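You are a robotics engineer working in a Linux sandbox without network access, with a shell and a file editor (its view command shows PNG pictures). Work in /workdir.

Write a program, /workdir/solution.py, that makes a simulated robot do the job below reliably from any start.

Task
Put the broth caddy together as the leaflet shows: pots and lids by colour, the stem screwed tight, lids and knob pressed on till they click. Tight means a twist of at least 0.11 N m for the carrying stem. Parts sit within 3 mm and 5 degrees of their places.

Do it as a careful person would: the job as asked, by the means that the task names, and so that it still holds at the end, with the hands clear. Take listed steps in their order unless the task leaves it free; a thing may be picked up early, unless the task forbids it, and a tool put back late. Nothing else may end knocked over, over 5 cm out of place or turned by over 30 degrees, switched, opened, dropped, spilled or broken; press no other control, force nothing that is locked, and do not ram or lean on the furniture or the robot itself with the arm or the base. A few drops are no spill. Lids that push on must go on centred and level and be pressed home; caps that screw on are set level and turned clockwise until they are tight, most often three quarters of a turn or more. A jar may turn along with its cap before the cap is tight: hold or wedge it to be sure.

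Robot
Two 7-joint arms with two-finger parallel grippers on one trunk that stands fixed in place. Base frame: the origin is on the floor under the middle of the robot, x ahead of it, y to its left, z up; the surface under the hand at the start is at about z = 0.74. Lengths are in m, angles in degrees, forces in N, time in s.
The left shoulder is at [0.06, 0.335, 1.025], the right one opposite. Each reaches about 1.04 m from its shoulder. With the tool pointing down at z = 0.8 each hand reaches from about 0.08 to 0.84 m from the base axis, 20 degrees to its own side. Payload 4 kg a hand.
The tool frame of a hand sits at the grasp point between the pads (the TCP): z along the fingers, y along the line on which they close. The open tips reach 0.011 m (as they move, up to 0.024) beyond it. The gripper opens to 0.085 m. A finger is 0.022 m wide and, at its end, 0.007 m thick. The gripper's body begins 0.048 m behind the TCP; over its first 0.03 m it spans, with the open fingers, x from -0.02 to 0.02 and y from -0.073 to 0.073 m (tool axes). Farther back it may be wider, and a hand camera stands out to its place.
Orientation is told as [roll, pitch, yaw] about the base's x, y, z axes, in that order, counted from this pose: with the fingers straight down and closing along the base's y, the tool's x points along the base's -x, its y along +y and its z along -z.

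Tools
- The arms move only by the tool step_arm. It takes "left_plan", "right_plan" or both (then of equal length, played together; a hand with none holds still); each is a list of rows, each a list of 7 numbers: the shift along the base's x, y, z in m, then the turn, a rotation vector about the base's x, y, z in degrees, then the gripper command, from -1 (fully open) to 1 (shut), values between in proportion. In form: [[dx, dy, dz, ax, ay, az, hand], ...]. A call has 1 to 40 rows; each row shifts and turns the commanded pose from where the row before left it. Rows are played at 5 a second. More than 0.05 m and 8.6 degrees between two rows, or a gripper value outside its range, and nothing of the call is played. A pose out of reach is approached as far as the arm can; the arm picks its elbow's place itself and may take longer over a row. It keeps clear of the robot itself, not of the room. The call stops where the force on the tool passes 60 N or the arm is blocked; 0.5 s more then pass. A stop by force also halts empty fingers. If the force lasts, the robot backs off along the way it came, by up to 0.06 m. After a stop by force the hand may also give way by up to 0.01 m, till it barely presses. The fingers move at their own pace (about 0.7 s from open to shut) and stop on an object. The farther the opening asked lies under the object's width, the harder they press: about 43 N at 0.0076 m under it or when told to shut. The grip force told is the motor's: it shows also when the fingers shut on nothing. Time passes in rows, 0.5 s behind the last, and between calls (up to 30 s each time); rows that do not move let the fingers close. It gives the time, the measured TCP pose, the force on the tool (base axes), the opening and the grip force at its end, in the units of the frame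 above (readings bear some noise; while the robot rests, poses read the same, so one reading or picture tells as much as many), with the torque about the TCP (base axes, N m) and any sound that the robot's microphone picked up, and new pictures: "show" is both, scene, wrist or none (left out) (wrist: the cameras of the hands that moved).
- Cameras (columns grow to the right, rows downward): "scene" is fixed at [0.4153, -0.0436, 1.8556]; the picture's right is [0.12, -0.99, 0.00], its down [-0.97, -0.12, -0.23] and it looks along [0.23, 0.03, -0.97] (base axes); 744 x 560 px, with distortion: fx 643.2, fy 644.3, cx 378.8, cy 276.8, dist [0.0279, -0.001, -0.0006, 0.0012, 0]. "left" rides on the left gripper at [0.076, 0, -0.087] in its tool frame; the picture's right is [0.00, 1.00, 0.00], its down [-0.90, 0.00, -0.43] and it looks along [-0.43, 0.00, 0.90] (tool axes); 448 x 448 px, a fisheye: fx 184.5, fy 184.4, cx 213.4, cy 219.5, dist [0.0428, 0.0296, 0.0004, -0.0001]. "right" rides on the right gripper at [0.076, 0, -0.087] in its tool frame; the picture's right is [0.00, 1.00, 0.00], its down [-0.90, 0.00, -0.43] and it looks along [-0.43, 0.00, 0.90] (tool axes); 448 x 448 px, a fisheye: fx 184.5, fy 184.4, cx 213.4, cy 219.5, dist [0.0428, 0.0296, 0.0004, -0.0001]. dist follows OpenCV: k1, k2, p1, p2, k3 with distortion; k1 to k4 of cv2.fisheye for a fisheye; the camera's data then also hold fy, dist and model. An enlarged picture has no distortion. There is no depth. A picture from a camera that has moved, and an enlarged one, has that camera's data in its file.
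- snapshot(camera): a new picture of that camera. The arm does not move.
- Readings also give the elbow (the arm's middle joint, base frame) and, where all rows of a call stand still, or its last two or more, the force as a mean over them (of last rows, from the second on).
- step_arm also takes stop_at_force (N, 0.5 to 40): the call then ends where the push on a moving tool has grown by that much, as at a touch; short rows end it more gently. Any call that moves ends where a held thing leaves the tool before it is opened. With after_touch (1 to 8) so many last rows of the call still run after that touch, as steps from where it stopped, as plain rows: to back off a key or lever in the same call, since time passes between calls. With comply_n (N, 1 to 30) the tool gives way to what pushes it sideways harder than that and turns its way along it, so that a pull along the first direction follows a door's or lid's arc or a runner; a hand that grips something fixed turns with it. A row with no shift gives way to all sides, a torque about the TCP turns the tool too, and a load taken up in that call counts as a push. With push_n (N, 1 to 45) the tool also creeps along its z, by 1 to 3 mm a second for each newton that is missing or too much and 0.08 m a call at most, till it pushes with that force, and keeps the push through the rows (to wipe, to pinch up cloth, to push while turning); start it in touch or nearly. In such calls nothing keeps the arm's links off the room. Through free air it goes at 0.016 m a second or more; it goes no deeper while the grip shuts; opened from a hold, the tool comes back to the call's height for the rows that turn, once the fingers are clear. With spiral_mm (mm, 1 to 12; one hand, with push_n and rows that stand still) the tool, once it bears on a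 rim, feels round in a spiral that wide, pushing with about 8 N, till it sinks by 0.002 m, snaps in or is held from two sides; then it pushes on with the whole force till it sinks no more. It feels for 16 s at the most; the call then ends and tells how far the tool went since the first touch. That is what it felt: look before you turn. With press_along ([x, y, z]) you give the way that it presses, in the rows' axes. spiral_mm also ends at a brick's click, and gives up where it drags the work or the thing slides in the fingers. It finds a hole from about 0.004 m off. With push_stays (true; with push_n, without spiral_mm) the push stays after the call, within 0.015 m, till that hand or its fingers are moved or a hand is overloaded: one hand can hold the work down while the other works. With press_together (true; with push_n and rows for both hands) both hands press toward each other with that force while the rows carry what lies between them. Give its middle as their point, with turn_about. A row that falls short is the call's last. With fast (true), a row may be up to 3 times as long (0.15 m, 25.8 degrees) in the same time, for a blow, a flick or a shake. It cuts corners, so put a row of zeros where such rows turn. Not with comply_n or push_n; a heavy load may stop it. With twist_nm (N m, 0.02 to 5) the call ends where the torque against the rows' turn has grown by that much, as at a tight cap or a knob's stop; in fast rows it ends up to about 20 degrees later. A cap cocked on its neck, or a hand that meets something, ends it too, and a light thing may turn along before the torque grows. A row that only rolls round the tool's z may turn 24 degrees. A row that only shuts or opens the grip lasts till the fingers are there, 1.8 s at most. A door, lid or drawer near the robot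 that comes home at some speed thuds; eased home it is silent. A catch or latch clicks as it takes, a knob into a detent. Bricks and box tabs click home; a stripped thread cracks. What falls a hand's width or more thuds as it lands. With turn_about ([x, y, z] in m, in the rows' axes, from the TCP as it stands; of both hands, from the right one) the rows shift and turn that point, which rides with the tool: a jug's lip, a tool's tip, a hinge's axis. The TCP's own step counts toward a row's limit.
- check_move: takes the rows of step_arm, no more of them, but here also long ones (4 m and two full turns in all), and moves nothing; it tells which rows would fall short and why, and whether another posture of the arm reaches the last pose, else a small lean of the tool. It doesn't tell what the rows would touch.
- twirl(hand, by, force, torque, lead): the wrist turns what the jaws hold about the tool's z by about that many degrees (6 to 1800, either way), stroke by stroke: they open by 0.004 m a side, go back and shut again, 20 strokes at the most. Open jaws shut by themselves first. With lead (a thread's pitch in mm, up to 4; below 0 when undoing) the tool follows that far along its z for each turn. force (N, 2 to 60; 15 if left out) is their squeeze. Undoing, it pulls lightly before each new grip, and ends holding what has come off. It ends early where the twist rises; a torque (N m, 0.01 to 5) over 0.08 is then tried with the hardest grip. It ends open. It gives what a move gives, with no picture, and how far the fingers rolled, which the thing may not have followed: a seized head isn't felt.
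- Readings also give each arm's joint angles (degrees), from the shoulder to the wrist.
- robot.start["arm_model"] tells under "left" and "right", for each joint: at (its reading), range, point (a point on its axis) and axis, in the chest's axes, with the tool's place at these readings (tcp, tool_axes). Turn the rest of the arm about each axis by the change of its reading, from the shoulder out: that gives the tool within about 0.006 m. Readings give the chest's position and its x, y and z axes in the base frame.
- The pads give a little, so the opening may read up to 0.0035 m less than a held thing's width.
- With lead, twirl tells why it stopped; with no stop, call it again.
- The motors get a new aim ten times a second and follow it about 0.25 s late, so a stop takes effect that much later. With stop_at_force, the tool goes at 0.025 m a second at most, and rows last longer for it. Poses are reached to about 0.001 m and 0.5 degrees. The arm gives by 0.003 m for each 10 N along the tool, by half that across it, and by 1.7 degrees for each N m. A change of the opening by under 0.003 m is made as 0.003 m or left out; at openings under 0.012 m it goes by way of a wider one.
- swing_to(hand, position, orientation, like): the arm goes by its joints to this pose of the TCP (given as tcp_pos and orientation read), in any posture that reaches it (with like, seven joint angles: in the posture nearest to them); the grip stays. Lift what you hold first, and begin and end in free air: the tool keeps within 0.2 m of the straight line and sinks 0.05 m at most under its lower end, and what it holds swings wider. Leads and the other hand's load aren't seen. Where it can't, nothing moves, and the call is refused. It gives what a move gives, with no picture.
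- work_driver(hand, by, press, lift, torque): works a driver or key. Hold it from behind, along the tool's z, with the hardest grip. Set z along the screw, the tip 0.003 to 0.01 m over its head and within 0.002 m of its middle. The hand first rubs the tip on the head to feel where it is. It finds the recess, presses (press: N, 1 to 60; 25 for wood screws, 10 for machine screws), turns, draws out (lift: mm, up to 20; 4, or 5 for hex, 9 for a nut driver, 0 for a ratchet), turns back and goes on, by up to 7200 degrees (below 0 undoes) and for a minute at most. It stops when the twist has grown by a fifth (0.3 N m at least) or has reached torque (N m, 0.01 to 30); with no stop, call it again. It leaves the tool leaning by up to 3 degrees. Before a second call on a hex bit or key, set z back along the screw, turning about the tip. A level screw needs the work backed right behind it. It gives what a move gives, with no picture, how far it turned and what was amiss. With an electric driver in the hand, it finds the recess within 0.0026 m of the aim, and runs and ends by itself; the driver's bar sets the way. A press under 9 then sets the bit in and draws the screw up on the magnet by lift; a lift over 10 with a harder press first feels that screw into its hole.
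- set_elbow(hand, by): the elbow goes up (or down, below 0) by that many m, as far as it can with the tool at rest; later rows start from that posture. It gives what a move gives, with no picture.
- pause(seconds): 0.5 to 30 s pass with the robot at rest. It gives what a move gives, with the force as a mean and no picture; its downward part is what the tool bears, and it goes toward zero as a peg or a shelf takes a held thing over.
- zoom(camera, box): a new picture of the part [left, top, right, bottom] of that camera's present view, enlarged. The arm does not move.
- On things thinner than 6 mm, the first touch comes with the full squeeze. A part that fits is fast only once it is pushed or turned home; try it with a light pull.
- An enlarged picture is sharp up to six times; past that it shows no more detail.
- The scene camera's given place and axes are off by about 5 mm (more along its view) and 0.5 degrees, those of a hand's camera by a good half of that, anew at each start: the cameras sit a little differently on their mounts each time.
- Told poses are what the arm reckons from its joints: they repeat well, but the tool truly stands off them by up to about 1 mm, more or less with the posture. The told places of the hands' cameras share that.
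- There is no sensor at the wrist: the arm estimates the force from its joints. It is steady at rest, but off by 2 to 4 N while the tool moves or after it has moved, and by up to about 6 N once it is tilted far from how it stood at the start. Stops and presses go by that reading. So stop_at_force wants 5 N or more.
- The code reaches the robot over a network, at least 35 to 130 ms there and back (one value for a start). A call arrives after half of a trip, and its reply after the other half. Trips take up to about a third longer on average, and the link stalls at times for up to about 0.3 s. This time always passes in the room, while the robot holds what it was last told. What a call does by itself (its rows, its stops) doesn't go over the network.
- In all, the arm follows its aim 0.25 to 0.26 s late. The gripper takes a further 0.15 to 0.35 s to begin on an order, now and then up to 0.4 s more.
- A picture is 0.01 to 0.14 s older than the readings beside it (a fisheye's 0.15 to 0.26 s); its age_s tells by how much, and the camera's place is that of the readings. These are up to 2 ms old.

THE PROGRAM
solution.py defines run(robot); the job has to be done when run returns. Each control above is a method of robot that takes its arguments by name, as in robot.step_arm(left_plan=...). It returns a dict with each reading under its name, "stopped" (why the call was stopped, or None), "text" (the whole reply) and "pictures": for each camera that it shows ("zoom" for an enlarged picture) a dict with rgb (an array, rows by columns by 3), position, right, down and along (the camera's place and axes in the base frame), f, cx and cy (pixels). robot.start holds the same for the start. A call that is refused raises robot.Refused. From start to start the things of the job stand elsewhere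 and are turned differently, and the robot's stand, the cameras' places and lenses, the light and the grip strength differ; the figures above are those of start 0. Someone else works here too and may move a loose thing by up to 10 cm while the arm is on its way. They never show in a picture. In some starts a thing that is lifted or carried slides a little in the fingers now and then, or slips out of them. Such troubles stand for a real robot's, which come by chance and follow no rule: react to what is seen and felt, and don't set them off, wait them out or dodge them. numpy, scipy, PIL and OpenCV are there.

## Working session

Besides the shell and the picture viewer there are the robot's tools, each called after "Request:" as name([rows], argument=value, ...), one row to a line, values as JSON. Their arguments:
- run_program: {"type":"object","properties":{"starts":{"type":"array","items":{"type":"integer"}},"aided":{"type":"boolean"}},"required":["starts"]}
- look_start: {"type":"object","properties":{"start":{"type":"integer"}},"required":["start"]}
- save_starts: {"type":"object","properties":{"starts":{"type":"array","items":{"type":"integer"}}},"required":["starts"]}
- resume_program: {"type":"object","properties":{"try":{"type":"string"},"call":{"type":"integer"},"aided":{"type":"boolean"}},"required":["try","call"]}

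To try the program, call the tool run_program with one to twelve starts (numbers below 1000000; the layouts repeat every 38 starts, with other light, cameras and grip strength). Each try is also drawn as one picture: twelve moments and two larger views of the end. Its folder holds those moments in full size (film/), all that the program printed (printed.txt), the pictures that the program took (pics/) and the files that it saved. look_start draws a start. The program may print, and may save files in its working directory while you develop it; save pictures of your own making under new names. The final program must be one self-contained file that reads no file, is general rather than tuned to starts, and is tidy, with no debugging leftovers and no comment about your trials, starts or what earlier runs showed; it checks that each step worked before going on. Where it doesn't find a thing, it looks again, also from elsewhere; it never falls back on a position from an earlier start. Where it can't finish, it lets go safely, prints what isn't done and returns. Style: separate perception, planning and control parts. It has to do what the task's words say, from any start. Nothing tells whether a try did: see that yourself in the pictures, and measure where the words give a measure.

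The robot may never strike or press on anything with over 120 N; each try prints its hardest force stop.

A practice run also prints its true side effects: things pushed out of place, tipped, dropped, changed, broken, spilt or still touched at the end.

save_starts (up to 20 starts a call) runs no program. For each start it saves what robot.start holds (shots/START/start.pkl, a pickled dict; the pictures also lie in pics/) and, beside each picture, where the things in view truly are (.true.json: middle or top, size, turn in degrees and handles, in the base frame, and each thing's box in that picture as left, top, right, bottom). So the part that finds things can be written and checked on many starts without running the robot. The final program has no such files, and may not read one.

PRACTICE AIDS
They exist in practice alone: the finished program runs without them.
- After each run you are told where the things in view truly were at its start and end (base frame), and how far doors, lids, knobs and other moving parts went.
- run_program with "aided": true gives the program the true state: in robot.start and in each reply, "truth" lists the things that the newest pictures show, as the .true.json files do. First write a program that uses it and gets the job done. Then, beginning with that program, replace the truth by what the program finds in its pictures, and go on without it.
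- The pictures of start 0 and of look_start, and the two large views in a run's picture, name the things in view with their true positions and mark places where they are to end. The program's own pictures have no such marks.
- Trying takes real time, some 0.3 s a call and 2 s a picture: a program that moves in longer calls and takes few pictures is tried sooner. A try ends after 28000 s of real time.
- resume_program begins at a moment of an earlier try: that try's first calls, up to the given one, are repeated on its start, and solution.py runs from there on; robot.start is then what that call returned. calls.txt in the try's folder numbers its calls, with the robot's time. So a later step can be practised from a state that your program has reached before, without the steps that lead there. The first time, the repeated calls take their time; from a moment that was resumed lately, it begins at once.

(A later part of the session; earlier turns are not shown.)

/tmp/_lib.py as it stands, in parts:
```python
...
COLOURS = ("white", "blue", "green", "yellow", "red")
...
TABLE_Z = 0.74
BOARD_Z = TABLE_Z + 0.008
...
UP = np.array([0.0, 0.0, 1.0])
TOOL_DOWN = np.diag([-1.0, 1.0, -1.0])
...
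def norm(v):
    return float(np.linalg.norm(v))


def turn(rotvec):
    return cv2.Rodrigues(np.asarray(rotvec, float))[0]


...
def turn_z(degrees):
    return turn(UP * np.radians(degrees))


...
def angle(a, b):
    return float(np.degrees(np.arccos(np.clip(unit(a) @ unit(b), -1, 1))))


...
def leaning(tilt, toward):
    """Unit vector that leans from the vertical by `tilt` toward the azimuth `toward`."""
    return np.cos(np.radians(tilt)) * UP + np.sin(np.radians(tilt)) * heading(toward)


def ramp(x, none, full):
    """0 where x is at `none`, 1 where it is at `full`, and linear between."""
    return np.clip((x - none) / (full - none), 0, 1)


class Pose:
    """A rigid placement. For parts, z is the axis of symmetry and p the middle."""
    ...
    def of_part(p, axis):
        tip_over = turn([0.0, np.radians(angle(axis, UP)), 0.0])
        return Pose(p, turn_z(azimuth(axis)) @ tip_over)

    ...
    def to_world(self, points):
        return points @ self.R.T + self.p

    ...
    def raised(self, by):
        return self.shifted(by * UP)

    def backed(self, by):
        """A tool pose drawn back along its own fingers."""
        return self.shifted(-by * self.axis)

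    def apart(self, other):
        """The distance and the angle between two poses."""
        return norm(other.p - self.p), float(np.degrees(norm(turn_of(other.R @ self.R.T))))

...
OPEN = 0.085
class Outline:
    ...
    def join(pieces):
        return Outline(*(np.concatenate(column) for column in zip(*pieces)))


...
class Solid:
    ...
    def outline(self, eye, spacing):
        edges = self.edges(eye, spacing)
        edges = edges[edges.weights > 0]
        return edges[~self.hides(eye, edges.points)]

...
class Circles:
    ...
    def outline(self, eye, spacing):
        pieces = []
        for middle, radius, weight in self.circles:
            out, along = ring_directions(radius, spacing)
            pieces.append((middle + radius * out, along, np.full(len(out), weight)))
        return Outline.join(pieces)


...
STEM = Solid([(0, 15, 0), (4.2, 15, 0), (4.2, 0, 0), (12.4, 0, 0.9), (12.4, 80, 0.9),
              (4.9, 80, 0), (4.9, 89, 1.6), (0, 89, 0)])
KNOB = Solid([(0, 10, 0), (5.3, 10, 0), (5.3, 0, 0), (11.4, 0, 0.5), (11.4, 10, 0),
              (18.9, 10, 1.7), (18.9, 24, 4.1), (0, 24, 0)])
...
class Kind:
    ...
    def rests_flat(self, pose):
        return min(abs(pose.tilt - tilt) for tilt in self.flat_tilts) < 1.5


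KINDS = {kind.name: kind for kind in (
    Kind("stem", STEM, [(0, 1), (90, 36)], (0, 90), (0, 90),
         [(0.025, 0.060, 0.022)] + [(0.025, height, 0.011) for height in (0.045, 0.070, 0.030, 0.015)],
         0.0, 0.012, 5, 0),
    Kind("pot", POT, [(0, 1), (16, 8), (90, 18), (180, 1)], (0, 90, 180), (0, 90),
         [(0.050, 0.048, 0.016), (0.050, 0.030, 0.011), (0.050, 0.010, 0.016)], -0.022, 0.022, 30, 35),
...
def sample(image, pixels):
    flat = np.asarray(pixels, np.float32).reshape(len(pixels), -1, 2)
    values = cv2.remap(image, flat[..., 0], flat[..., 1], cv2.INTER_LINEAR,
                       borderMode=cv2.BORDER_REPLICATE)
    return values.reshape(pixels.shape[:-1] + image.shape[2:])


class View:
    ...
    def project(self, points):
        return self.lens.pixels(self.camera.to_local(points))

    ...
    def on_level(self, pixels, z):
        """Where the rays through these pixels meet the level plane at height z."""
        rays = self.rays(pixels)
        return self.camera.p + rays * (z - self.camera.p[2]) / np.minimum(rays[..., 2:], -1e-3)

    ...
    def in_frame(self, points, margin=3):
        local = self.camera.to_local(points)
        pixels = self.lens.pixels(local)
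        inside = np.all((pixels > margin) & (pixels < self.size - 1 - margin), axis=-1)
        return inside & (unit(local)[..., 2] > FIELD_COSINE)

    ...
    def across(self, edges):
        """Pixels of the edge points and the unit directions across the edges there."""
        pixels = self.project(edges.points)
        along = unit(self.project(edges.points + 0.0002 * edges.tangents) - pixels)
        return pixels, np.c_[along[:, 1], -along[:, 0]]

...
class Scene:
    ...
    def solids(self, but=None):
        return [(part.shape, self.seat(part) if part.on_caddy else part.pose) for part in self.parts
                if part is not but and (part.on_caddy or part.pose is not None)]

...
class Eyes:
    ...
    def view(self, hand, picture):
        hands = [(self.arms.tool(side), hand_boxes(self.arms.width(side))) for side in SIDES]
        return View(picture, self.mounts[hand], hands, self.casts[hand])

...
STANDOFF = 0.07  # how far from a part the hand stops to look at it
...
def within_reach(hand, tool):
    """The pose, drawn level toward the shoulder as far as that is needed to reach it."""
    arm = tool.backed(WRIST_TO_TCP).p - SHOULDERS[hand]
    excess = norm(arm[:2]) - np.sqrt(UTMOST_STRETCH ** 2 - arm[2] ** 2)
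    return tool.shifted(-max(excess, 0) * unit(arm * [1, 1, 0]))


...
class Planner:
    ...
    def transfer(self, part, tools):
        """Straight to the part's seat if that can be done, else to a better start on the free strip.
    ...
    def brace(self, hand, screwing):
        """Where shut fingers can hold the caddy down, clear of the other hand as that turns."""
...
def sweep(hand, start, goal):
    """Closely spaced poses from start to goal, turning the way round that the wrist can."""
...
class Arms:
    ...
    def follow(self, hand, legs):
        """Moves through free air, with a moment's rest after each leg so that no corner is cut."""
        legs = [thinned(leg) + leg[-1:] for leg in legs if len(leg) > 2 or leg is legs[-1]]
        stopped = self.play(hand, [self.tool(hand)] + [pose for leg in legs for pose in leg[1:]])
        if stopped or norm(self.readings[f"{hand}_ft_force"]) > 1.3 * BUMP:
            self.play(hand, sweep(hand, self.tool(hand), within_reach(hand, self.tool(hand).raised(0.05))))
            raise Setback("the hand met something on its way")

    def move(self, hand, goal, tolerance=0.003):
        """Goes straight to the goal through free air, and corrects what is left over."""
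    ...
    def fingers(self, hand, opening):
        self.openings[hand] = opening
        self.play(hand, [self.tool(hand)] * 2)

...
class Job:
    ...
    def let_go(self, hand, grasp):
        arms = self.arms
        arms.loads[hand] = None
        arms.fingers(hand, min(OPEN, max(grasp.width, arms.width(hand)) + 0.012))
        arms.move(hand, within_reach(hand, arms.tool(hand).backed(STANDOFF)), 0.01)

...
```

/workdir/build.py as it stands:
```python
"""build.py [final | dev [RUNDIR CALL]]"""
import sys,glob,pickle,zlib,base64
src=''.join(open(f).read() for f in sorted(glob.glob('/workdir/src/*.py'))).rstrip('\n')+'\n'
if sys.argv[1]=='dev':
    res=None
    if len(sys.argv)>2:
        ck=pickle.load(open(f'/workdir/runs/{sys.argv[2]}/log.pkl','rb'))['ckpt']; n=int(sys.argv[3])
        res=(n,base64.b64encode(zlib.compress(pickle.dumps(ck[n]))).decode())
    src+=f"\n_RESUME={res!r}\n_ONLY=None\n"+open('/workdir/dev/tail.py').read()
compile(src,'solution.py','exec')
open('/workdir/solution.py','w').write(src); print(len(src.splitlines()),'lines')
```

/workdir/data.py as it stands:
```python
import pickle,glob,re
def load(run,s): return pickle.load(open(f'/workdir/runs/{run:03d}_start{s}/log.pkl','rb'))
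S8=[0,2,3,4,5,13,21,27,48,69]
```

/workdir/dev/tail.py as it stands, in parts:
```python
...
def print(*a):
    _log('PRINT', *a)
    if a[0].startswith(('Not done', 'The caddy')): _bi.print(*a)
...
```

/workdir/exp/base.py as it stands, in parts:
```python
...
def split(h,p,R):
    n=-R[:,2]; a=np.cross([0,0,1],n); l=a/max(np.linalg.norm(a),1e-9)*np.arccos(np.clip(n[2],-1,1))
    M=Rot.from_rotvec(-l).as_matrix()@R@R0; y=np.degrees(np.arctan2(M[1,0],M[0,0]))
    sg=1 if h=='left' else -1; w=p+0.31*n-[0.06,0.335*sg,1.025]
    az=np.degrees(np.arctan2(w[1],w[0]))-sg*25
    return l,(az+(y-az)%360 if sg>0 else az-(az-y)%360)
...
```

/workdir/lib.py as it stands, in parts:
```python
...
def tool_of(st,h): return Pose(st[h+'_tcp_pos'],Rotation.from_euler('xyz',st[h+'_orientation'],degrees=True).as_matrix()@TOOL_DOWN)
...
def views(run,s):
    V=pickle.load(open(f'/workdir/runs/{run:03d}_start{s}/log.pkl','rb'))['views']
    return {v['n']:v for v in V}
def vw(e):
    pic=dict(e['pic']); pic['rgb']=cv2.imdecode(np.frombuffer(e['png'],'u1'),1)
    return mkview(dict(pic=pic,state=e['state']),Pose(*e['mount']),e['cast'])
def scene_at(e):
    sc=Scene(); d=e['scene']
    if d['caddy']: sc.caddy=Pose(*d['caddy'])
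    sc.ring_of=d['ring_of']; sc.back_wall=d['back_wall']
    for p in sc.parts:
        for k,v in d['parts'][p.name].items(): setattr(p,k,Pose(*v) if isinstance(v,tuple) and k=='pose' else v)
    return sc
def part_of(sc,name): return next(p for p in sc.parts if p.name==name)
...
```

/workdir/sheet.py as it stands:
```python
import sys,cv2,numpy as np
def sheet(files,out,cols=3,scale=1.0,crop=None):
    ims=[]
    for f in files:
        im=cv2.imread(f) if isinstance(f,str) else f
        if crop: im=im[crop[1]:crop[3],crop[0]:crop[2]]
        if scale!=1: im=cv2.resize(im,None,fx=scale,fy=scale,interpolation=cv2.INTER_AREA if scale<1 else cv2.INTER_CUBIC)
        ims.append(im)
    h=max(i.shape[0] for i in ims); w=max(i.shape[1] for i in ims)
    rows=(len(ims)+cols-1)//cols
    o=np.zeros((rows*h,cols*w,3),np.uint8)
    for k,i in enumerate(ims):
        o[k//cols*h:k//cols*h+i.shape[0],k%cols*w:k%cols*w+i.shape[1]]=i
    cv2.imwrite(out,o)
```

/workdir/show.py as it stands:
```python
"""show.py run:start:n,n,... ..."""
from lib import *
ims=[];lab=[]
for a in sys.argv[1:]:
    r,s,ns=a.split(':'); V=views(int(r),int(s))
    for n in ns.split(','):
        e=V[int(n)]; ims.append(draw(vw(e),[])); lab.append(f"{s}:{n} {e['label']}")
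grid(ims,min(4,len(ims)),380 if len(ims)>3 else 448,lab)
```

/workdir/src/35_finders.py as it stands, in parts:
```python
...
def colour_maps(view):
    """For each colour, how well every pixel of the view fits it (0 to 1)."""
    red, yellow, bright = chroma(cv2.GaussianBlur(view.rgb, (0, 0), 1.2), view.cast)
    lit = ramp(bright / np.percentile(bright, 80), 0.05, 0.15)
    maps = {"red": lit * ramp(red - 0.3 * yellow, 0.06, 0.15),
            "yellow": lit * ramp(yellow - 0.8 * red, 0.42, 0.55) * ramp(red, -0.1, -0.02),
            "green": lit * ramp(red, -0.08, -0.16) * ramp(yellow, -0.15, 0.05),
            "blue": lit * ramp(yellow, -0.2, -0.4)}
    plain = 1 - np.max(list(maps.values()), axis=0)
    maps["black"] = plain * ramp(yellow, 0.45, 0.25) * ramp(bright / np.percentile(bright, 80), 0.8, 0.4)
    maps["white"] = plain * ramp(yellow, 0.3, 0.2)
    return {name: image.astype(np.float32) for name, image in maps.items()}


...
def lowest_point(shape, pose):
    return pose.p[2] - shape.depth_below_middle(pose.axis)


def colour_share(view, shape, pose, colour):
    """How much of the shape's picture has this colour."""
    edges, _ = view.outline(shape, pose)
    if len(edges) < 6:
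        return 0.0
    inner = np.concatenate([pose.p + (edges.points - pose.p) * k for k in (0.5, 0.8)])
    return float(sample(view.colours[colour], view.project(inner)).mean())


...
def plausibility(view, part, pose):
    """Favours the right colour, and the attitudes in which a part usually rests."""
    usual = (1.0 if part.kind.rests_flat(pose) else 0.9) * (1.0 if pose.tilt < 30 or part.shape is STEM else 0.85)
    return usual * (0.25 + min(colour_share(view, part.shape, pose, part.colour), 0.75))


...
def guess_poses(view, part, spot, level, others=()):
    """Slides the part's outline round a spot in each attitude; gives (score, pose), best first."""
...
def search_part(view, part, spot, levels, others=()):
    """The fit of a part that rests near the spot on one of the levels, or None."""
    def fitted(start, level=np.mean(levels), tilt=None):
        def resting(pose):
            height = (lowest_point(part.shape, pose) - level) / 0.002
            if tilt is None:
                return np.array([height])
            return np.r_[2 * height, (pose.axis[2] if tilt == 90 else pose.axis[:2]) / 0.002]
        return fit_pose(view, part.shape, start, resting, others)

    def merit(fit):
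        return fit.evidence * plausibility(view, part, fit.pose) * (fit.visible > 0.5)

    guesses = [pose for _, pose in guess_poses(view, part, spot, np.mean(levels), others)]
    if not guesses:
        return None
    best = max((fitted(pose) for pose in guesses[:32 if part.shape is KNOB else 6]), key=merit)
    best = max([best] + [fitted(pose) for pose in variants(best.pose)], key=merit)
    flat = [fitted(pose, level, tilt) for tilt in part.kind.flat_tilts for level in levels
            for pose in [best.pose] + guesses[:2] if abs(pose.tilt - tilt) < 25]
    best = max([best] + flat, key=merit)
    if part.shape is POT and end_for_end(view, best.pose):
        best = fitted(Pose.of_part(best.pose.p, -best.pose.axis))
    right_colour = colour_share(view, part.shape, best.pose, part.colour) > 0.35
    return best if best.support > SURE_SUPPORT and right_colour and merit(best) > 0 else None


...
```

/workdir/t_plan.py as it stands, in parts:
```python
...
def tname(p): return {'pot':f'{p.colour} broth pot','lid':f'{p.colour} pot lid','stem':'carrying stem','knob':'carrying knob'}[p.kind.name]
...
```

View /tmp/a.png

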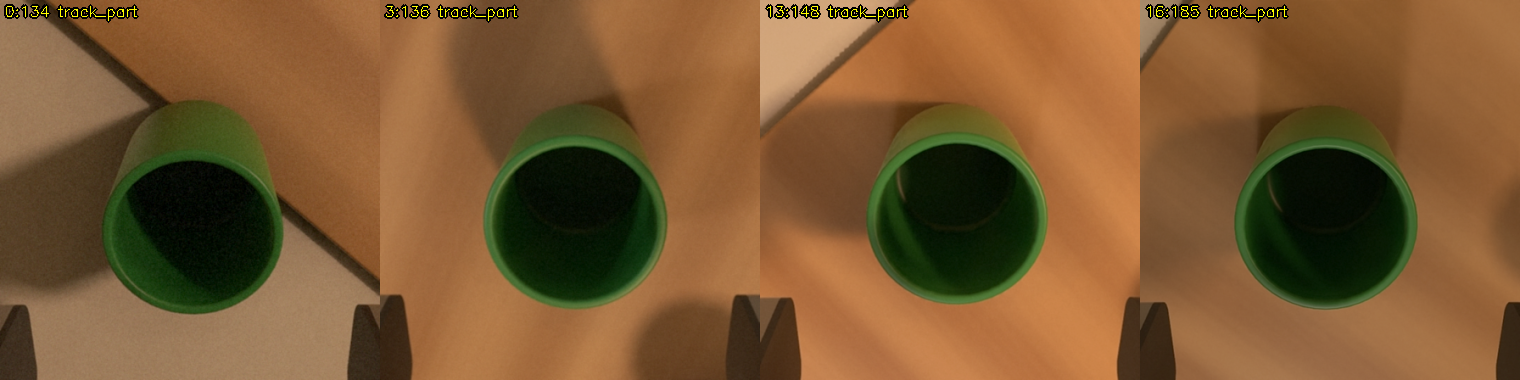

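```bash
cd /workdir && python - <<'E'
import re
p='src/35_finders.py'; s=open(p).read()
s=s.replace('''    maps["white"] = plain * ramp(yellow, 0.3, 0.2)
''','''    maps["white"] = plain * lit * ramp(yellow, 0.3, 0.2)
    maps["lit"] = lit
''')
s=s.replace('''    """How much of the shape's picture has this colour."""
    edges, _ = view.outline(shape, pose)
    if len(edges) < 6:
        return 0.0
    inner = np.concatenate([pose.p + (edges.points - pose.p) * k for k in (0.5, 0.8)])
    return float(sample(view.colours[colour], view.project(inner)).mean())
''','''    """How much of the shape's picture has this colour; deep shade counts neither way."""
    edges, _ = view.outline(shape, pose)
    if len(edges) < 6:
        return 0.0
    inner = view.project(np.concatenate([pose.p + (edges.points - pose.p) * k for k in (0.5, 0.8, 0.93)]))
    match, lit = sample(view.colours[colour], inner), sample(view.colours["lit"], inner)
    return float(match.mean() / max(np.maximum(match, lit).mean(), 0.3))
''')
open(p,'w').write(s)
E
cat > t_col.py <<'E'
"""colour shares of true parts in all saved track_part views"""
from lib import *
from t_plan import tname
import collections,os
res=collections.defaultdict(list)
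for d in sorted(glob.glob('/workdir/runs/01*_start*')):
    r=int(d.split('/')[-1][:3]); s=int(d.split('start')[1])
    V=views(r,s); L=open(d+'/log.txt').read().splitlines()
    for l in L:
        if '< track_part' not in l: continue
        n=int(l.split()[0]); name=l.split('track_part ')[1]; name=' '.join(name.split()[:1 if name.split()[0] in('stem','knob') else 2])
        e=V[n]; sc=scene_at(e); p=part_of(sc,name); t=e['truth'].get(tname(p))
        if not t: continue
        v=vw(e); c=np.array(t['centre'])
        if not v.in_frame(c[None])[0]: continue
        if p.shape is STEM: ax=leaning(t['tilt'],t['yaw']-90)
        elif t['tilt']<20: ax=UP
        else: continue
        pose=Pose.of_part(c,ax)
        sh={k:colour_share(v,p.shape,pose,k) for k in COLOURS+('black',)}
        res[name].append((sh[p.colour],max((x,k) for k,x in sh.items() if k!=p.colour),r,s,n))
for k,x in sorted(res.items()):
    print(k,len(x),'lowest own',[(round(a[0],2),a[3],a[4]) for a in sorted(x)[:3]],'highest other',[(round(a[1][0],2),a[1][1]) for a in sorted(x,key=lambda a:-a[1][0])[:3]])
E
python t_col.py
```

```text
blue lid 15 lowest own [(0.8, 28, 238), (0.87, 3, 31), (0.92, 1, 223)] highest other [(0.2, 'white'), (0.13, 'red'), (0.12, 'red')]
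blue pot 22 lowest own [(0.81, 32, 107), (0.87, 1, 120), (0.88, 3, 116)] highest other [(0.63, 'red'), (0.63, 'red'), (0.57, 'red')]
green lid 16 lowest own [(0.7, 1, 246), (0.71, 28, 259), (0.72, 27, 252)] highest other [(0.28, 'white'), (0.28, 'white'), (0.26, 'white')]
green pot 70 lowest own [(0.82, 13, 205), (0.82, 13, 153), (0.82, 13, 215)] highest other [(0.56, 'black'), (0.54, 'black'), (0.54, 'black')]
knob 15 lowest own [(0.66, 21, 44), (0.76, 13, 36), (0.77, 28, 325)] highest other [(1.0, 'white'), (0.97, 'white'), (0.95, 'white')]
red lid 14 lowest own [(0.83, 3, 289), (0.86, 1, 291), (0.89, 27, 296)] highest other [(0.12, 'white'), (0.07, 'white'), (0.07, 'white')]
red pot 22 lowest own [(0.97, 3, 16), (0.97, 31, 163), (0.97, 27, 187)] highest other [(0.02, 'black'), (0.02, 'black'), (0.01, 'white')]
stem 70 lowest own [(0.17, 27, 40), (0.3, 31, 39), (0.33, 27, 18)] highest other [(1.0, 'white'), (1.0, 'white'), (1.0, 'white')]
white lid 18 lowest own [(0.96, 21, 43), (0.98, 3, 35), (0.98, 28, 217)] highest other [(0.14, 'black'), (0.12, 'black'), (0.11, 'black')]
white pot 33 lowest own [(0.94, 0, 17), (0.94, 31, 17), (0.94, 27, 17)] highest other [(0.82, 'black'), (0.79, 'black'), (0.76, 'black')]
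yellow lid 16 lowest own [(0.7, 1, 269), (0.7, 28, 279), (0.73, 27, 276)] highest other [(0.09, 'white'), (0.03, 'white'), (0.01, 'white')]
yellow pot 22 lowest own [(0.83, 13, 155), (0.89, 31, 144), (0.91, 21, 15)] highest other [(0.08, 'black'), (0.04, 'white'), (0.03, 'white')]
```

```bash
cd /workdir && sed -i "s/\[(round(a\[1\]\[0\],2),a\[1\]\[1\]) for/[(round(a[1][0],2),a[1][1],a[3],a[4]) for/" t_col.py && python t_col.py | grep -E "^(blue pot|stem|white pot)"; grep -n "track_part stem" runs/011_start27/log.txt runs/011_start31/log.txt
```

```text
blue pot 22 lowest own [(0.81, 32, 107), (0.87, 1, 120), (0.88, 3, 116)] highest other [(0.63, 'red', 13, 128), (0.63, 'red', 27, 13), (0.57, 'red', 16, 13)]
stem 70 lowest own [(0.17, 27, 40), (0.3, 31, 39), (0.33, 27, 18)] highest other [(1.0, 'white', 16, 98), (1.0, 'white', 16, 99), (1.0, 'white', 3, 50)]
white pot 33 lowest own [(0.94, 0, 17), (0.94, 31, 17), (0.94, 27, 17)] highest other [(0.82, 'black', 0, 17), (0.79, 'black', 13, 17), (0.76, 'black', 3, 17)]
runs/011_start27/log.txt:17:  18   23.1  < track_part stem [0.7181 0.0876 0.7606] tilt 90.0@-168 ERR [ 0.1 -0.4  0.6] truetilt 90 yaw -172.0 sup 0.84 vis 0.91 cpu 0.9
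runs/011_start27/log.txt:43:  40   84.3  < track_part stem [0.7326 0.0905 0.7565] tilt 89.8@12 ERR [14.6  2.5 -3.5] truetilt 90 yaw -172.0 sup 0.84 vis 0.55 cpu 1.1
runs/011_start27/log.txt:46:  42   89.2  < track_part stem [0.7209 0.0868 0.7557] tilt 90.1@-168 ERR [ 2.9 -1.2 -4.3] truetilt 90 yaw -172.0 sup 0.87 vis 0.93 cpu 1.0
runs/011_start27/log.txt:49:  44   97.8  < track_part stem [0.7167 0.0865 0.7567] tilt 88.0@-168 ERR [-1.3 -1.5 -3.3] truetilt 90 yaw -172.0 sup 0.88 vis 1.00 cpu 1.1
runs/011_start27/log.txt:66:  57  121.0  < track_part stem [ 0.3675 -0.078   0.7505] tilt 88.8@70 ERR [-0.5  1.  -2.5] truetilt 90 yaw 160.0 sup 0.86 vis 1.00 cpu 0.9
runs/011_start27/log.txt:72:  60  130.2  < track_part stem [ 0.3673 -0.0803  0.7518] tilt 90.0@70 ERR [-0.7 -1.3 -1.2] truetilt 90 yaw 160.0 sup 0.91 vis 1.00 cpu 0.9
runs/011_start27/log.txt:86:  70  149.5  < track_part stem [0.3709 0.0776 0.785 ] tilt 0.2@-92 ERR [-0.1 -1.4  1. ] truetilt 0 yaw -42.0 sup 0.85 vis 1.00 cpu 0.9
runs/011_start27/log.txt:91:  72  153.5  < track_part stem [0.3706 0.0781 0.7843] tilt 0.0@-125 ERR [-0.4 -0.9  0.3] truetilt 0 yaw -42.0 sup 0.83 vis 1.00 cpu 0.8
runs/011_start31/log.txt:17:  18   23.4  < track_part stem [0.7253 0.1859 0.7606] tilt 90.0@105 ERR [-0.7  0.9  0.6] truetilt 90 yaw 120.0 sup 0.86 vis 1.00 cpu 1.0
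runs/011_start31/log.txt:42:  39   83.8  < track_part stem [0.7245 0.1866 0.76  ] tilt 90.0@105 ERR [-1.5  1.6  0. ] truetilt 90 yaw 120.0 sup 0.84 vis 1.00 cpu 1.0
runs/011_start31/log.txt:57:  50  106.2  < track_part stem [ 0.3704 -0.0808  0.784 ] tilt 0.3@-7 ERR [-0.6  0.2 -0. ] truetilt 0 yaw 47.0 sup 0.89 vis 1.00 cpu 0.8
runs/011_start31/log.txt:63:  53  115.9  < track_part stem [ 0.3698 -0.0799  0.7856] tilt 0.2@134 ERR [-1.2  1.1  1.6] truetilt 0 yaw 47.0 sup 0.85 vis 1.00 cpu 0.9
```

```bash
cd /workdir && python show.py 11:27:18,40,42,44 11:13:128 11:27:13 11:16:13 11:0:17; sed -n 38,66p runs/011_start27/log.txt | cut -c1-260
```

```text
  37   59.5 ==== advance stem
  37   59.5 > approach ['stem']
  37   59.5  < transfer stem left held [0.0126 0.     0.0138] slant 60 pick [0.722  0.0882 0.7788] lean 30 yaw 12 place [ 0.3872 -0.0738  0.7805] lean 60 yaw 20 goal 0 cost 23.1 cpu 0.7
  38   80.7    .step_ R 9r  -> [ 0.4605 -0.4399  0.9703] [0.0, -0.1, -89.9] F[0.2, 1.5, -0.9] w0.0851  
  39   84.3    .step_ L 15r  -> [0.6882 0.0796 0.8388] [1.3, -29.9, 11.1] F[0.4, -2.3, 1.1] w0.0412  
  40   84.3  < track_part stem [0.7326 0.0905 0.7565] tilt 89.8@12 ERR [14.6  2.5 -3.5] truetilt 90 yaw -172.0 sup 0.84 vis 0.55 cpu 1.1
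  40   84.3  < transfer stem left held [0.0005 0.     0.0211] slant 90 pick [0.7323 0.0937 0.7773] lean 9 yaw 12 place [ 0.3702 -0.0795  0.7735] lean 0 yaw 70 goal 90 cost 16.8 cpu 1.4
  41   89.2    .step_ L 9r  -> [0.7297 0.1052 0.8468] [-8.9, -0.1, 12.3] F[1.4, -1.0, 0.4] w0.0412  
  42   89.2  < track_part stem [0.7209 0.0868 0.7557] tilt 90.1@-168 ERR [ 2.9 -1.2 -4.3] truetilt 90 yaw -172.0 sup 0.87 vis 0.93 cpu 1.0
  42   89.2  < transfer stem left held [0.0005 0.     0.0212] slant 82 pick [0.7177 0.0859 0.7766] lean 8 yaw -168 place [ 0.3745 -0.0782  0.773 ] lean 12 yaw 71 goal 90 cost 14.6 cpu 1.4
  43   97.8    .step_ L 28r  -> [0.7099 0.0822 0.8465] [-0.3, 7.4, -168.3] F[1.2, 0.4, 0.7] w0.0412  
  44   97.8  < track_part stem [0.7167 0.0865 0.7567] tilt 88.0@-168 ERR [-1.3 -1.5 -3.3] truetilt 90 yaw -172.0 sup 0.88 vis 1.00 cpu 1.1
  44   97.8  < transfer stem left held [0.0005 0.     0.0212] slant 82 pick [0.714  0.0869 0.7777] lean 6 yaw -168 place [ 0.3745 -0.0782  0.773 ] lean 12 yaw 71 goal 90 cost 13.7 cpu 0.9
  44   97.8 > pick_up []
  45  100.8    .step_ L 2r  -> [0.7086 0.0884 0.8324] [2.5, 5.9, -167.9] F[-0.8, -1.9, 0.1] w0.0412  
  46  103.8    .step_ L 7r {'stop_at_force': 12} -> [0.7131 0.0858 0.7779] [2.1, 5.6, -168.0] F[1.1, -1.2, 2.2] w0.0412  
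  47  104.7    .step_ L 2r  -> [0.715  0.0874 0.7768] [2.5, 5.2, -168.0] F[0.0, -2.1, 1.9] w0.0412  
  48  105.7    .step_ L 2r  -> [0.7135 0.0865 0.7785] [2.1, 5.6, -168.0] F[1.3, -2.0, 1.6] w0.0412  
  49  107.0    .step_ L 1r  -> [0.7136 0.0865 0.7787] [2.1, 5.7, -168.0] F[1.2, -2.1, 1.7] w0.0248  
  50  108.1    .step_ L 2r  -> [0.7141 0.0872 0.8181] [2.4, 5.2, -168.0] F[-1.4, -2.0, 0.2] w0.0248  
  50  108.1 > put_down ['left']
  51  113.1    .step_ L 22r  -> [ 0.3743 -0.0785  0.832 ] [10.3, 7.6, 71.6] F[0.5, 0.2, 0.3] w0.0248  
  52  113.1  < measure_load held [0.0027 0.0003 0.0193] [-0.9925  0.0021 -0.1221] -> [ 0.3691 -0.0822  0.8136] tilt 90.7@70 ERR [-0.9 -0.2 -0.4] truetilt 92 yaw -7.0 sup 0.88 vis 0.91 cpu 1.0
  53  115.3    .step_ L 3r  -> [ 0.3722 -0.0757  0.8316] [0.1, 7.2, 69.9] F[-0.5, -1.3, 0.3] w0.0248  
  54  118.7    .step_ L 9r {'stop_at_force': 7} -> [ 0.3717 -0.0751  0.7708] [0.0, 6.7, 70.0] F[-2.0, -2.0, 3.5] w0.0248 STOP[stopped in row 8 (left hand): the force on the tool changed by as much as was asked; the commanded pose now lies on the row's line, as
  54  118.7  > let_go ['left']
  55  119.8     .step_ L 1r  -> [ 0.3717 -0.0752  0.7708] [0.0, 6.7, 70.0] F[-1.6, -2.1, 3.0] w0.0373  
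  56  121.0     .step_ L 3r  -> [ 0.3748 -0.0678  0.8407] [-0.1, 6.7, 70.0] F[-0.7, -1.3, 1.3] w0.0373  
  57  121.0  < track_part stem [ 0.3675 -0.078   0.7505] tilt 88.8@70 ERR [-0.5  1.  -2.5] truetilt 90 yaw 160.0 sup 0.86 vis 1.00 cpu 0.9
```

View /tmp/a.png

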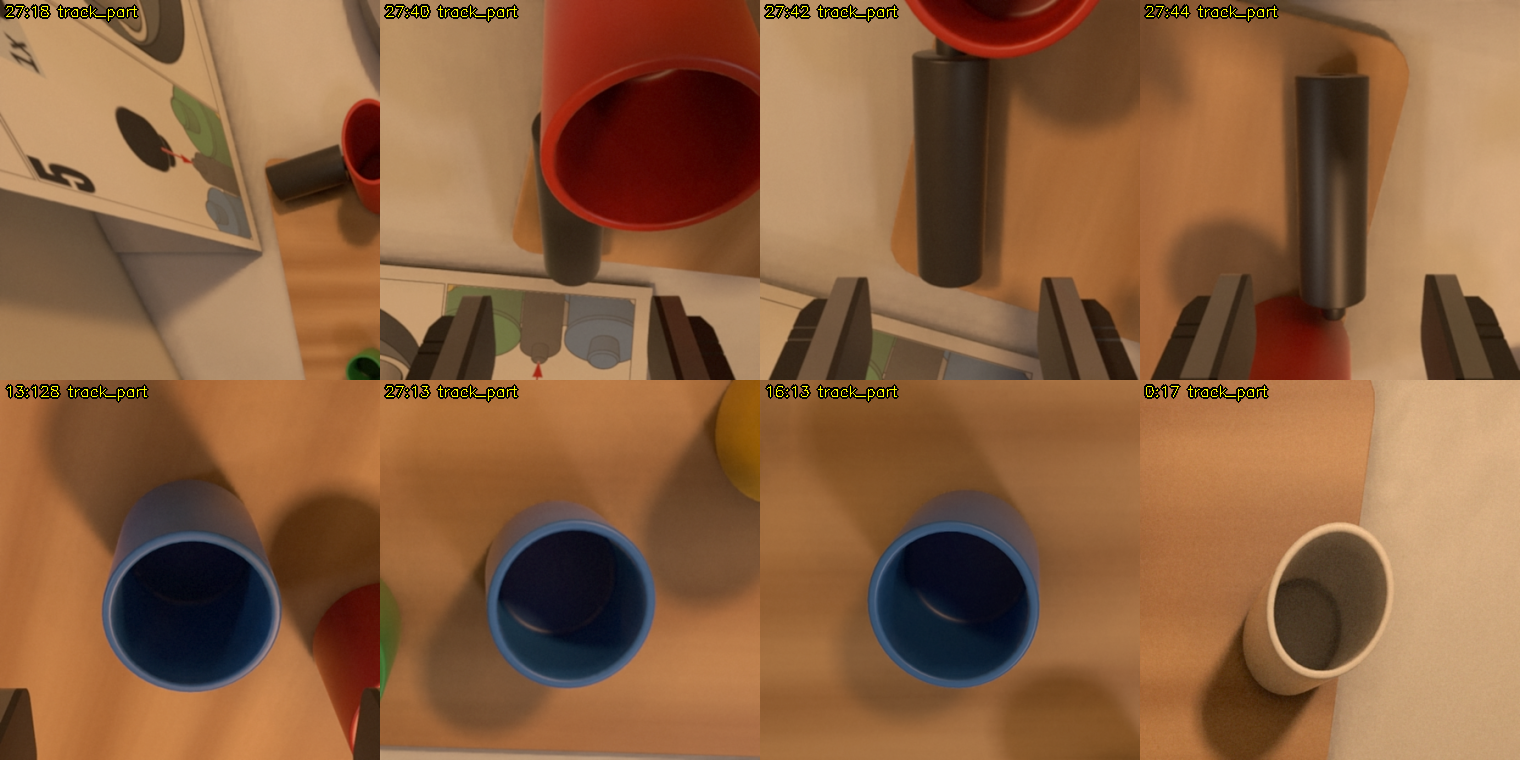

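```bash
cd /workdir && python - <<'E'
def sub(p,a,b,n=1):
    s=open(p).read(); assert s.count(a)>=1,(p,a); 
    if n==1: assert s.count(a)==1,(p,a,s.count(a))
    open(p,'w').write(s.replace(a,b))
p='src/35_finders.py'
sub(p,'''"red": lit * ramp(red - 0.3 * yellow, 0.06, 0.15),''','''"red": lit * ramp(red - 0.3 * yellow, 0.06, 0.15) * ramp(yellow, -0.25, -0.1),''')
sub(p,'''    """The fit of a part that rests near the spot on one of the levels, or None."""
''','''    """The fit of a part that rests near the spot on one of the levels, or None.

    Where the picture leaves a choice, the part is taken to have stayed as it was last seen.
    """
''')
sub(p,'''        return fit.evidence * plausibility(view, part, fit.pose) * (fit.visible > 0.5)

    guesses = [pose for _, pose in guess_poses(view, part, spot, np.mean(levels), others)]
''','''        level = min(abs(lowest_point(part.shape, fit.pose) - level) for level in levels) < 0.0015
        stayed = any(norm(fit.pose.p - pose.p) < 0.004 and angle(fit.pose.axis, pose.axis) < 8 for pose in known)
        bonus = 1 + 0.08 * (level and part.kind.rests_flat(fit.pose)) + 0.08 * stayed
        return bonus * fit.evidence * plausibility(view, part, fit.pose) * (fit.visible > 0.4)

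    known = [part.pose] if part.pose is not None else []
    guesses = known + [pose for _, pose in guess_poses(view, part, spot, np.mean(levels), others)]
''')
sub(p,"for pose in [best.pose] + guesses[:2] if","for pose in [best.pose] + guesses[:2 + len(known)] if")
sub(p,"guesses[:32 if part.shape is KNOB else 6]","guesses[:33 if part.shape is KNOB else 7]")
E
cat > t_track.py <<'E'
"""t_track.py runglob [filter]: re-run search_part on the saved track_part views"""
from lib import *
from t_plan import tname
import collections
from multiprocessing import Pool
cv2.setNumThreads(1)
def hiders(sc,e,but):
    tool=tool_of(e['state'],e['hand'])
    return [(sh,po) for sh,po in sc.solids(but) if norm((po.p-tool.p)[:2])<0.25]
def one(d):
    r=int(d.split('/')[-1][:3]); s=int(d.split('start')[1]); out=[]; seen=collections.Counter()
    V=views(r,s); L=open(d+'/log.txt').read().splitlines(); last={}
    for l in L:
        if '< track_part' not in l: continue
        n=int(l.split()[0]); name=l.split('track_part ')[1]; name=' '.join(name.split()[:1 if name.split()[0] in('stem','knob') else 2])
        seen[name]+=1
        if len(sys.argv)>2 and sys.argv[2] not in name or seen[name]>9: continue
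        e=V[n]; sc=scene_at(e); p=part_of(sc,name); t=e['truth'].get(tname(p))
        if not t: continue
        v=vw(e); c=np.array(t['centre'])
        if p.pose is not None and name in last and norm(last[name].p-p.pose.p)<.02: p.pose=last[name]
        spot=p.pose.p if p.pose is not None else v.on_level(v.size/2.,c[2])
        f=search_part(v,p,spot,(TABLE_Z,BOARD_Z),hiders(sc,e,p))
        if f: last[name]=f.pose
        out.append((name,r,s,n,norm((spot-c)[:2]),f and (f.pose.p-c)*1e3,f and f.pose.tilt-t['tilt'],f and f.support))
    return out
if __name__=='__main__':
    res=sum(Pool(2).map(one,sorted(glob.glob(f'/workdir/runs/{sys.argv[1]}_start*'))),[])
    for k in KINDS:
        x=[a for a in res if a[0].endswith(k)]; ok=[a for a in x if a[5] is not None]
        if not ok: continue
        E=np.array([a[5] for a in ok]); print(k,len(x),'found',len(ok),'rms',E.std(0).round(1),'mean',E.mean(0).round(1))
    for a in res:
        if a[5] is None and a[4]<.03 or a[5] is not None and (norm(a[5])>3.2 or abs(a[6])>5): print(a[:4],'off %.3f'%a[4],a[5] if a[5] is None else (a[5].round(1),round(a[6]),round(a[7],2)))
E
time python t_track.py '01[01]'
```

```text
stem 70 found 65 rms [1.1 1.4 1.8] mean [-0.1 -0.1 -0.1]
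pot 167 found 143 rms [1.2 1.9 0.7] mean [-0.1 -0.2 -0.1]
lid 84 found 82 rms [1.1 1.3 0.9] mean [-0.1 -0.2 -0.6]
knob 25 found 22 rms [1.2 1.7 1.3] mean [-0.4 -0.3  0.2]
('knob', 10, 21, 44) off 0.001 (array([ 1.1, -5.1, -3.5]), 4, 0.87)
('red pot', 10, 32, 207) off 0.002 (array([-3.8,  0.7, -1. ]), -1, 0.85)
('knob', 11, 0, 39) off 0.008 (array([-2.5,  2. ,  3.1]), 1, 0.84)
('stem', 11, 1, 53) off 0.001 (array([-0.8, -3. , -1.1]), 0, 0.89)
('stem', 11, 13, 50) off 0.031 (array([ 2.6, -5.5,  7.8]), 7, 0.75)
('stem', 11, 13, 63) off 0.012 (array([1.9, 2.9, 4.2]), -3, 0.84)
('green pot', 11, 13, 195) off 0.001 (array([-1.4,  0.9, -4. ]), 0, 0.93)
('stem', 11, 16, 18) off 0.026 (array([ 3. , -4.1, -7.7]), 0, 0.89)
('stem', 11, 16, 57) off 0.040 (array([-4.1,  1.3, -0.5]), 1, 0.95)
('white pot', 11, 16, 139) off 0.062 (array([ 10.2, -20.6,   1.8]), 2, 0.78)
('stem', 11, 27, 44) off 0.001 (array([-1.3, -1.5, -3.3]), -2, 0.88)
('knob', 11, 31, 36) off 0.006 (array([-1.9,  2.2,  3.6]), 1, 0.83)
real	3m23.049s
user	6m17.037s
sys	0m0.299s
```

```bash
cd /workdir && cat > ed.py <<'E'
def sub(p,a,b):
    p='/workdir/src/'+[f for f in __import__('os').listdir('/workdir/src') if f.startswith(str(p))][0]
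    s=open(p).read(); assert s.count(a)==1,(p,a,s.count(a))
    open(p,'w').write(s.replace(a,b))
E
python - <<'E'
from ed import sub
# vertical rise and descent; every sweep keeps within reach point by point
sub(50,'''        across = [within_reach(hand, pose.raised(max(0.0, top - pose.to_world(underside)[:, 2].min())))
                  for pose in sweep(hand, start, goal)]
        return [sweep(hand, start, across[0]), across, sweep(hand, across[-1], goal)]
''','''        across = [pose.raised(max(0.0, top - pose.to_world(underside)[:, 2].min()))
                  for pose in sweep(hand, start, goal)]
        return [sweep(hand, start, across[0]), [within_reach(hand, pose) for pose in across],
                sweep(hand, across[-1], goal)]
''')
sub(50,'''    """Closely spaced poses from start to goal, turning the way round that the wrist can."""''',
'''    """Closely spaced poses from start to goal, within reach and the way round that the wrist can."""''')
sub(50,'''        return [Pose(start.p + t * (goal.p - start.p),
                     turn(lean + t * (end_lean - lean)) @ turn_z(yaw + t * yawing) @ TOOL_DOWN)
                for t in np.linspace(0, 1, count)]
''','''        poses = [Pose(start.p + t * (goal.p - start.p),
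                      turn(lean + t * (end_lean - lean)) @ turn_z(yaw + t * yawing) @ TOOL_DOWN)
                 for t in np.linspace(0, 1, count)]
        return [within_reach(hand, pose) for pose in poses]
''')
sub(60,"within_reach(hand, self.tool(hand).raised(0.05))))","self.tool(hand).raised(0.05)))")
sub(60,'''        for _ in range(3):
            distance, turning = self.tool(hand).apart(goal)
            if distance < tolerance and turning < 500 * tolerance:
                return
            self.follow(hand, [sweep(hand, self.tool(hand), goal)])
        distance, turning = self.tool(hand).apart(goal)
''','''        end = within_reach(hand, goal)
        for _ in range(3):
            distance, turning = self.tool(hand).apart(end)
            if distance < tolerance and turning < 500 * tolerance:
                return
            self.follow(hand, [sweep(hand, self.tool(hand), goal)])
        distance, turning = self.tool(hand).apart(end)
''')
sub(70,"arms.move(hand, within_reach(hand, transfer.pick.backed(STANDOFF)))","arms.move(hand, transfer.pick.backed(STANDOFF))")
sub(70,"arms.move(hand, within_reach(hand, transfer.pick.raised(0.04)), 0.01)","arms.move(hand, transfer.pick.raised(0.04), 0.01)")
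sub(70,'''        arms.loads[hand] = None
        arms.fingers(hand, min(OPEN, max(grasp.width, arms.width(hand)) + 0.012))
        arms.move(hand, within_reach(hand, arms.tool(hand).backed(STANDOFF)), 0.01)
''','''        """Opens the fingers in two stages, so that a part that rolls comes to rest between them."""
        arms = self.arms
        arms.loads[hand] = None
        width = max(grasp.width, arms.width(hand))
        for room in (0.004, 0.012):
            arms.fingers(hand, min(OPEN, width + room))
        arms.move(hand, arms.tool(hand).backed(STANDOFF), 0.01)
''')
sub(70,'''    def let_go(self, hand, grasp):
        arms = self.arms
''','''    def let_go(self, hand, grasp):
''')
sub(70,"arms.move(holder, within_reach(holder, brace.backed(0.2)), 0.01)","arms.move(holder, brace.backed(0.2), 0.01)")
sub(70,"brace.raised(-0.008)","brace.raised(-0.02)")
E
grep -n "within_reach" src/*.py; sed -n 60,135p runs/011_start16/log.txt | cut -c1-330 | grep -v "track_part\|transfer" | sed -n 18,75p
```

```text
src/50_planning.py:31:def within_reach(hand, tool):
src/50_planning.py:42:    return next((pose for pose in poses if stretch_of(hand, pose) < WORKING_STRETCH), within_reach(hand, poses[-1]))
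src/50_planning.py:281:        return [sweep(hand, start, across[0]), [within_reach(hand, pose) for pose in across],
src/50_planning.py:295:        return [within_reach(hand, pose) for pose in poses]
src/60_control.py:74:        end = within_reach(hand, goal)
src/70_job.py:27:        goal = within_reach(hand, goal)
  66  146.7  < measure_load held [0.0113 0.0012 0.0119] [ 0.707   0.0008 -0.7072] -> [0.3706 0.081  0.8436] tilt 0.2@147 ERR [0.6 1.  0.6] truetilt 1 yaw 159.0 sup 0.88 vis 1.00 cpu 0.1
  67  150.4    .step_ R 8r {'stop_at_force': 7} -> [0.3825 0.0696 0.7859] [0.0, 45.0, -39.8] F[-1.0, 3.9, 0.3] w0.0244 STOP[stopped in row 7 (right hand): the force on the tool changed by as much as was asked; the commanded pose now lies on the row's line, as far along as the tool got] 
  67  150.4  > let_go ['right']
  68  151.8     .step_ R 1r  -> [0.3817 0.0692 0.7858] [0.1, 45.0, -39.8] F[-1.5, 3.2, 0.9] w0.0373  
  69  153.1     .step_ R 3r  -> [0.4198 0.0373 0.8353] [0.1, 45.0, -39.8] F[-0.2, 3.4, -1.5] w0.0373  
  70  153.1 ==== advance stem
  70  153.1 > approach ['stem']
  71  156.8    .step_ R 11r  -> [0.3701 0.0807 0.8726] [0.0, 0.3, -50.3] F[0.7, 2.1, -0.2] w0.0413  
  72  156.8 > pick_up []
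  73  158.8    .step_ R 2r  -> [0.3695 0.08   0.8567] [0.1, -0.2, -46.7] F[0.6, 2.0, 0.0] w0.0413  
  74  161.8    .step_ R 7r {'stop_at_force': 12} -> [0.3703 0.0804 0.8025] [0.0, -0.2, -46.7] F[0.7, 3.1, 0.5] w0.0413  
  75  163.2    .step_ R 1r  -> [0.3704 0.0804 0.8026] [0.1, -0.2, -46.7] F[0.8, 3.1, 0.6] w0.0248  
  76  164.2    .step_ R 2r  -> [0.3706 0.0803 0.8421] [0.0, 0.3, -47.2] F[-0.8, 3.2, -1.4] w0.0248  
  76  164.2 > put_in []
  77  168.7    .step_ R 19r  -> [ 0.6665 -0.01    0.953 ] [-0.2, 0.1, -143.0] F[-1.2, 2.4, -0.8] w0.0248  
  78  168.7  < track_caddy True [ 0.6826 -0.0025  0.766 ] tilt 0.0@0 ERR [0.6 0.5 0. ] truetilt 0 yaw -1.0 az 16.7 z 0.7662 sup 0.95 vis 0.94 cpu 0.1
  79  170.1    .step_ R 3r  -> [ 0.6825 -0.0029  0.8803] [0.0, -0.3, -143.5] F[-1.5, 0.2, -1.5] w0.0248  
  80  170.1   < track_caddy True [ 0.6822 -0.0025  0.766 ] tilt 0.0@0 ERR [0.2 0.5 0. ] truetilt 0 yaw -1.0 az 16.6 z 0.7656 sup 0.95 vis 0.79 cpu 0.1
  80  170.1  < measure_seat [ 0.6822 -0.0025  0.8105] (nominal [ 0.6822 -0.0025  0.8105]) sup 0.95 vis 0.79 cpu 0.1
  81  170.1  < measure_load held [ 0.0012 -0.0002  0.0178] [-0.0018  0.0028 -1.    ] -> [ 0.6833 -0.0021  0.8625] tilt 0.3@-3 ERR [1.3 0.9 0.5] truetilt 0 yaw 63.0 sup 0.85 vis 0.90 cpu 0.1
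  81  170.1  > lower_in ['right', array([ 0.6814, -0.0033,  0.8283]), 0.012, 0.008]
  82  171.5     .step_ R 2r  -> [ 0.681  -0.0038  0.858 ] [0.3, 0.2, -143.5] F[-0.8, 1.0, -1.4] w0.0248  
  83  172.5     .step_ R 2r  -> [ 0.6821 -0.0031  0.8475] [0.0, -0.4, -143.5] F[-0.2, 1.1, -1.9] w0.0248  
  84  173.5     .step_ R 2r  -> [ 0.6811 -0.0028  0.8471] [0.5, -0.3, -143.0] F[-1.3, 2.9, -1.1] w0.0248  
  85  174.5     .step_ R 2r  -> [ 0.6815 -0.0034  0.8482] [-0.2, 0.1, -143.5] F[0.1, 1.6, -1.1] w0.0248  
  86  176.3     .step_ R 4r {'stop_at_force': 7} -> [ 0.6815 -0.0036  0.8334] [0.0, 0.1, -143.5] F[-0.1, 2.4, -0.2] w0.0248 STOP[stopped in row 4 (right hand): the force on the tool changed by as much as was asked; the commanded pose now lies on the row's line, as far along as the tool got] 
  86  176.3  > screw_tight ['right', array([ 0.6814, -0.0033,  0.8283])]
  87  181.6     .step_ L 23r  -> [0.7416 0.1883 0.9541] [15.5, -32.9, -124.7] F[-3.0, 4.1, -0.2] w0.0  
  88  183.4     .step_ L 6r  -> [0.7402 0.0728 0.808 ] [15.5, -33.0, -124.6] F[-1.4, 2.9, 0.5] w0.0  
  89  185.1     .step_ L 4r {'stop_at_force': 7} -> [0.7417 0.0712 0.7924] [16.5, -32.6, -125.2] F[-2.8, 3.7, 7.3] w0.0  
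  90  186.3     .step_ L 2r  -> [0.7392 0.073  0.8069] [15.0, -33.1, -124.1] F[-1.3, 2.9, 1.4] w0.0  
  91  188.2     .step_ L 6r  -> [0.7411 0.1883 0.9558] [15.4, -32.7, -124.5] F[-0.7, 3.9, -0.7] w0.0  
  92  193.5     .step_ L 23r  -> [0.4606 0.4398 0.9694] [0.2, 0.1, 90.2] F[1.5, -0.6, 0.1] w0.0  
  92  193.5  !  screw_tight the other hand did not meet the caddy
  92  193.5 !  put_in the other hand did not meet the caddy
  92  193.5 PRINT stem: the other hand did not meet the caddy
  92  193.5 > put_down ['right']
  93  197.2    .step_ R 15r  -> [0.3695 0.0784 0.8624] [0.3, -0.1, -110.0] F[1.7, 2.0, -3.1] w0.0248  
  94  197.2  < measure_load held [0.0004 0.0007 0.0181] [-0.0033 -0.0013 -1.    ] -> [0.3703 0.0785 0.8443] tilt 0.4@174 ERR [ 0.3  0.5 -0.7] truetilt 0 yaw 96.0 sup 0.88 vis 0.86 cpu 0.1
  95  201.0    .step_ R 8r {'stop_at_force': 7} -> [0.3697 0.0806 0.8023] [-0.2, 0.0, -110.0] F[-0.1, 1.4, 0.9] w0.0248 STOP[stopped in row 7 (right hand): the force on the tool changed by as much as was asked; the commanded pose now lies on the row's line, as far along as the tool got] 
  95  201.0  > let_go ['right']
  96  202.2     .step_ R 1r  -> [0.3698 0.0806 0.8022] [-0.2, 0.0, -110.0] F[0.2, 1.5, 0.7] w0.0376  
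  97  203.5     .step_ R 3r  -> [0.3698 0.0798 0.873 ] [-0.2, 0.0, -110.0] F[0.1, 0.3, -0.5] w0.0376  
  98  203.5 ==== advance stem
  98  203.5 > approach ['stem']
  99  203.5 > pick_up []
 100  206.3    .step_ R 2r  -> [0.3708 0.0821 0.8562] [0.3, -0.3, -110.0] F[1.8, 2.9, -0.1] w0.0416  
```

```bash
cd /workdir && python build.py dev
```

```text
1878 lines
```

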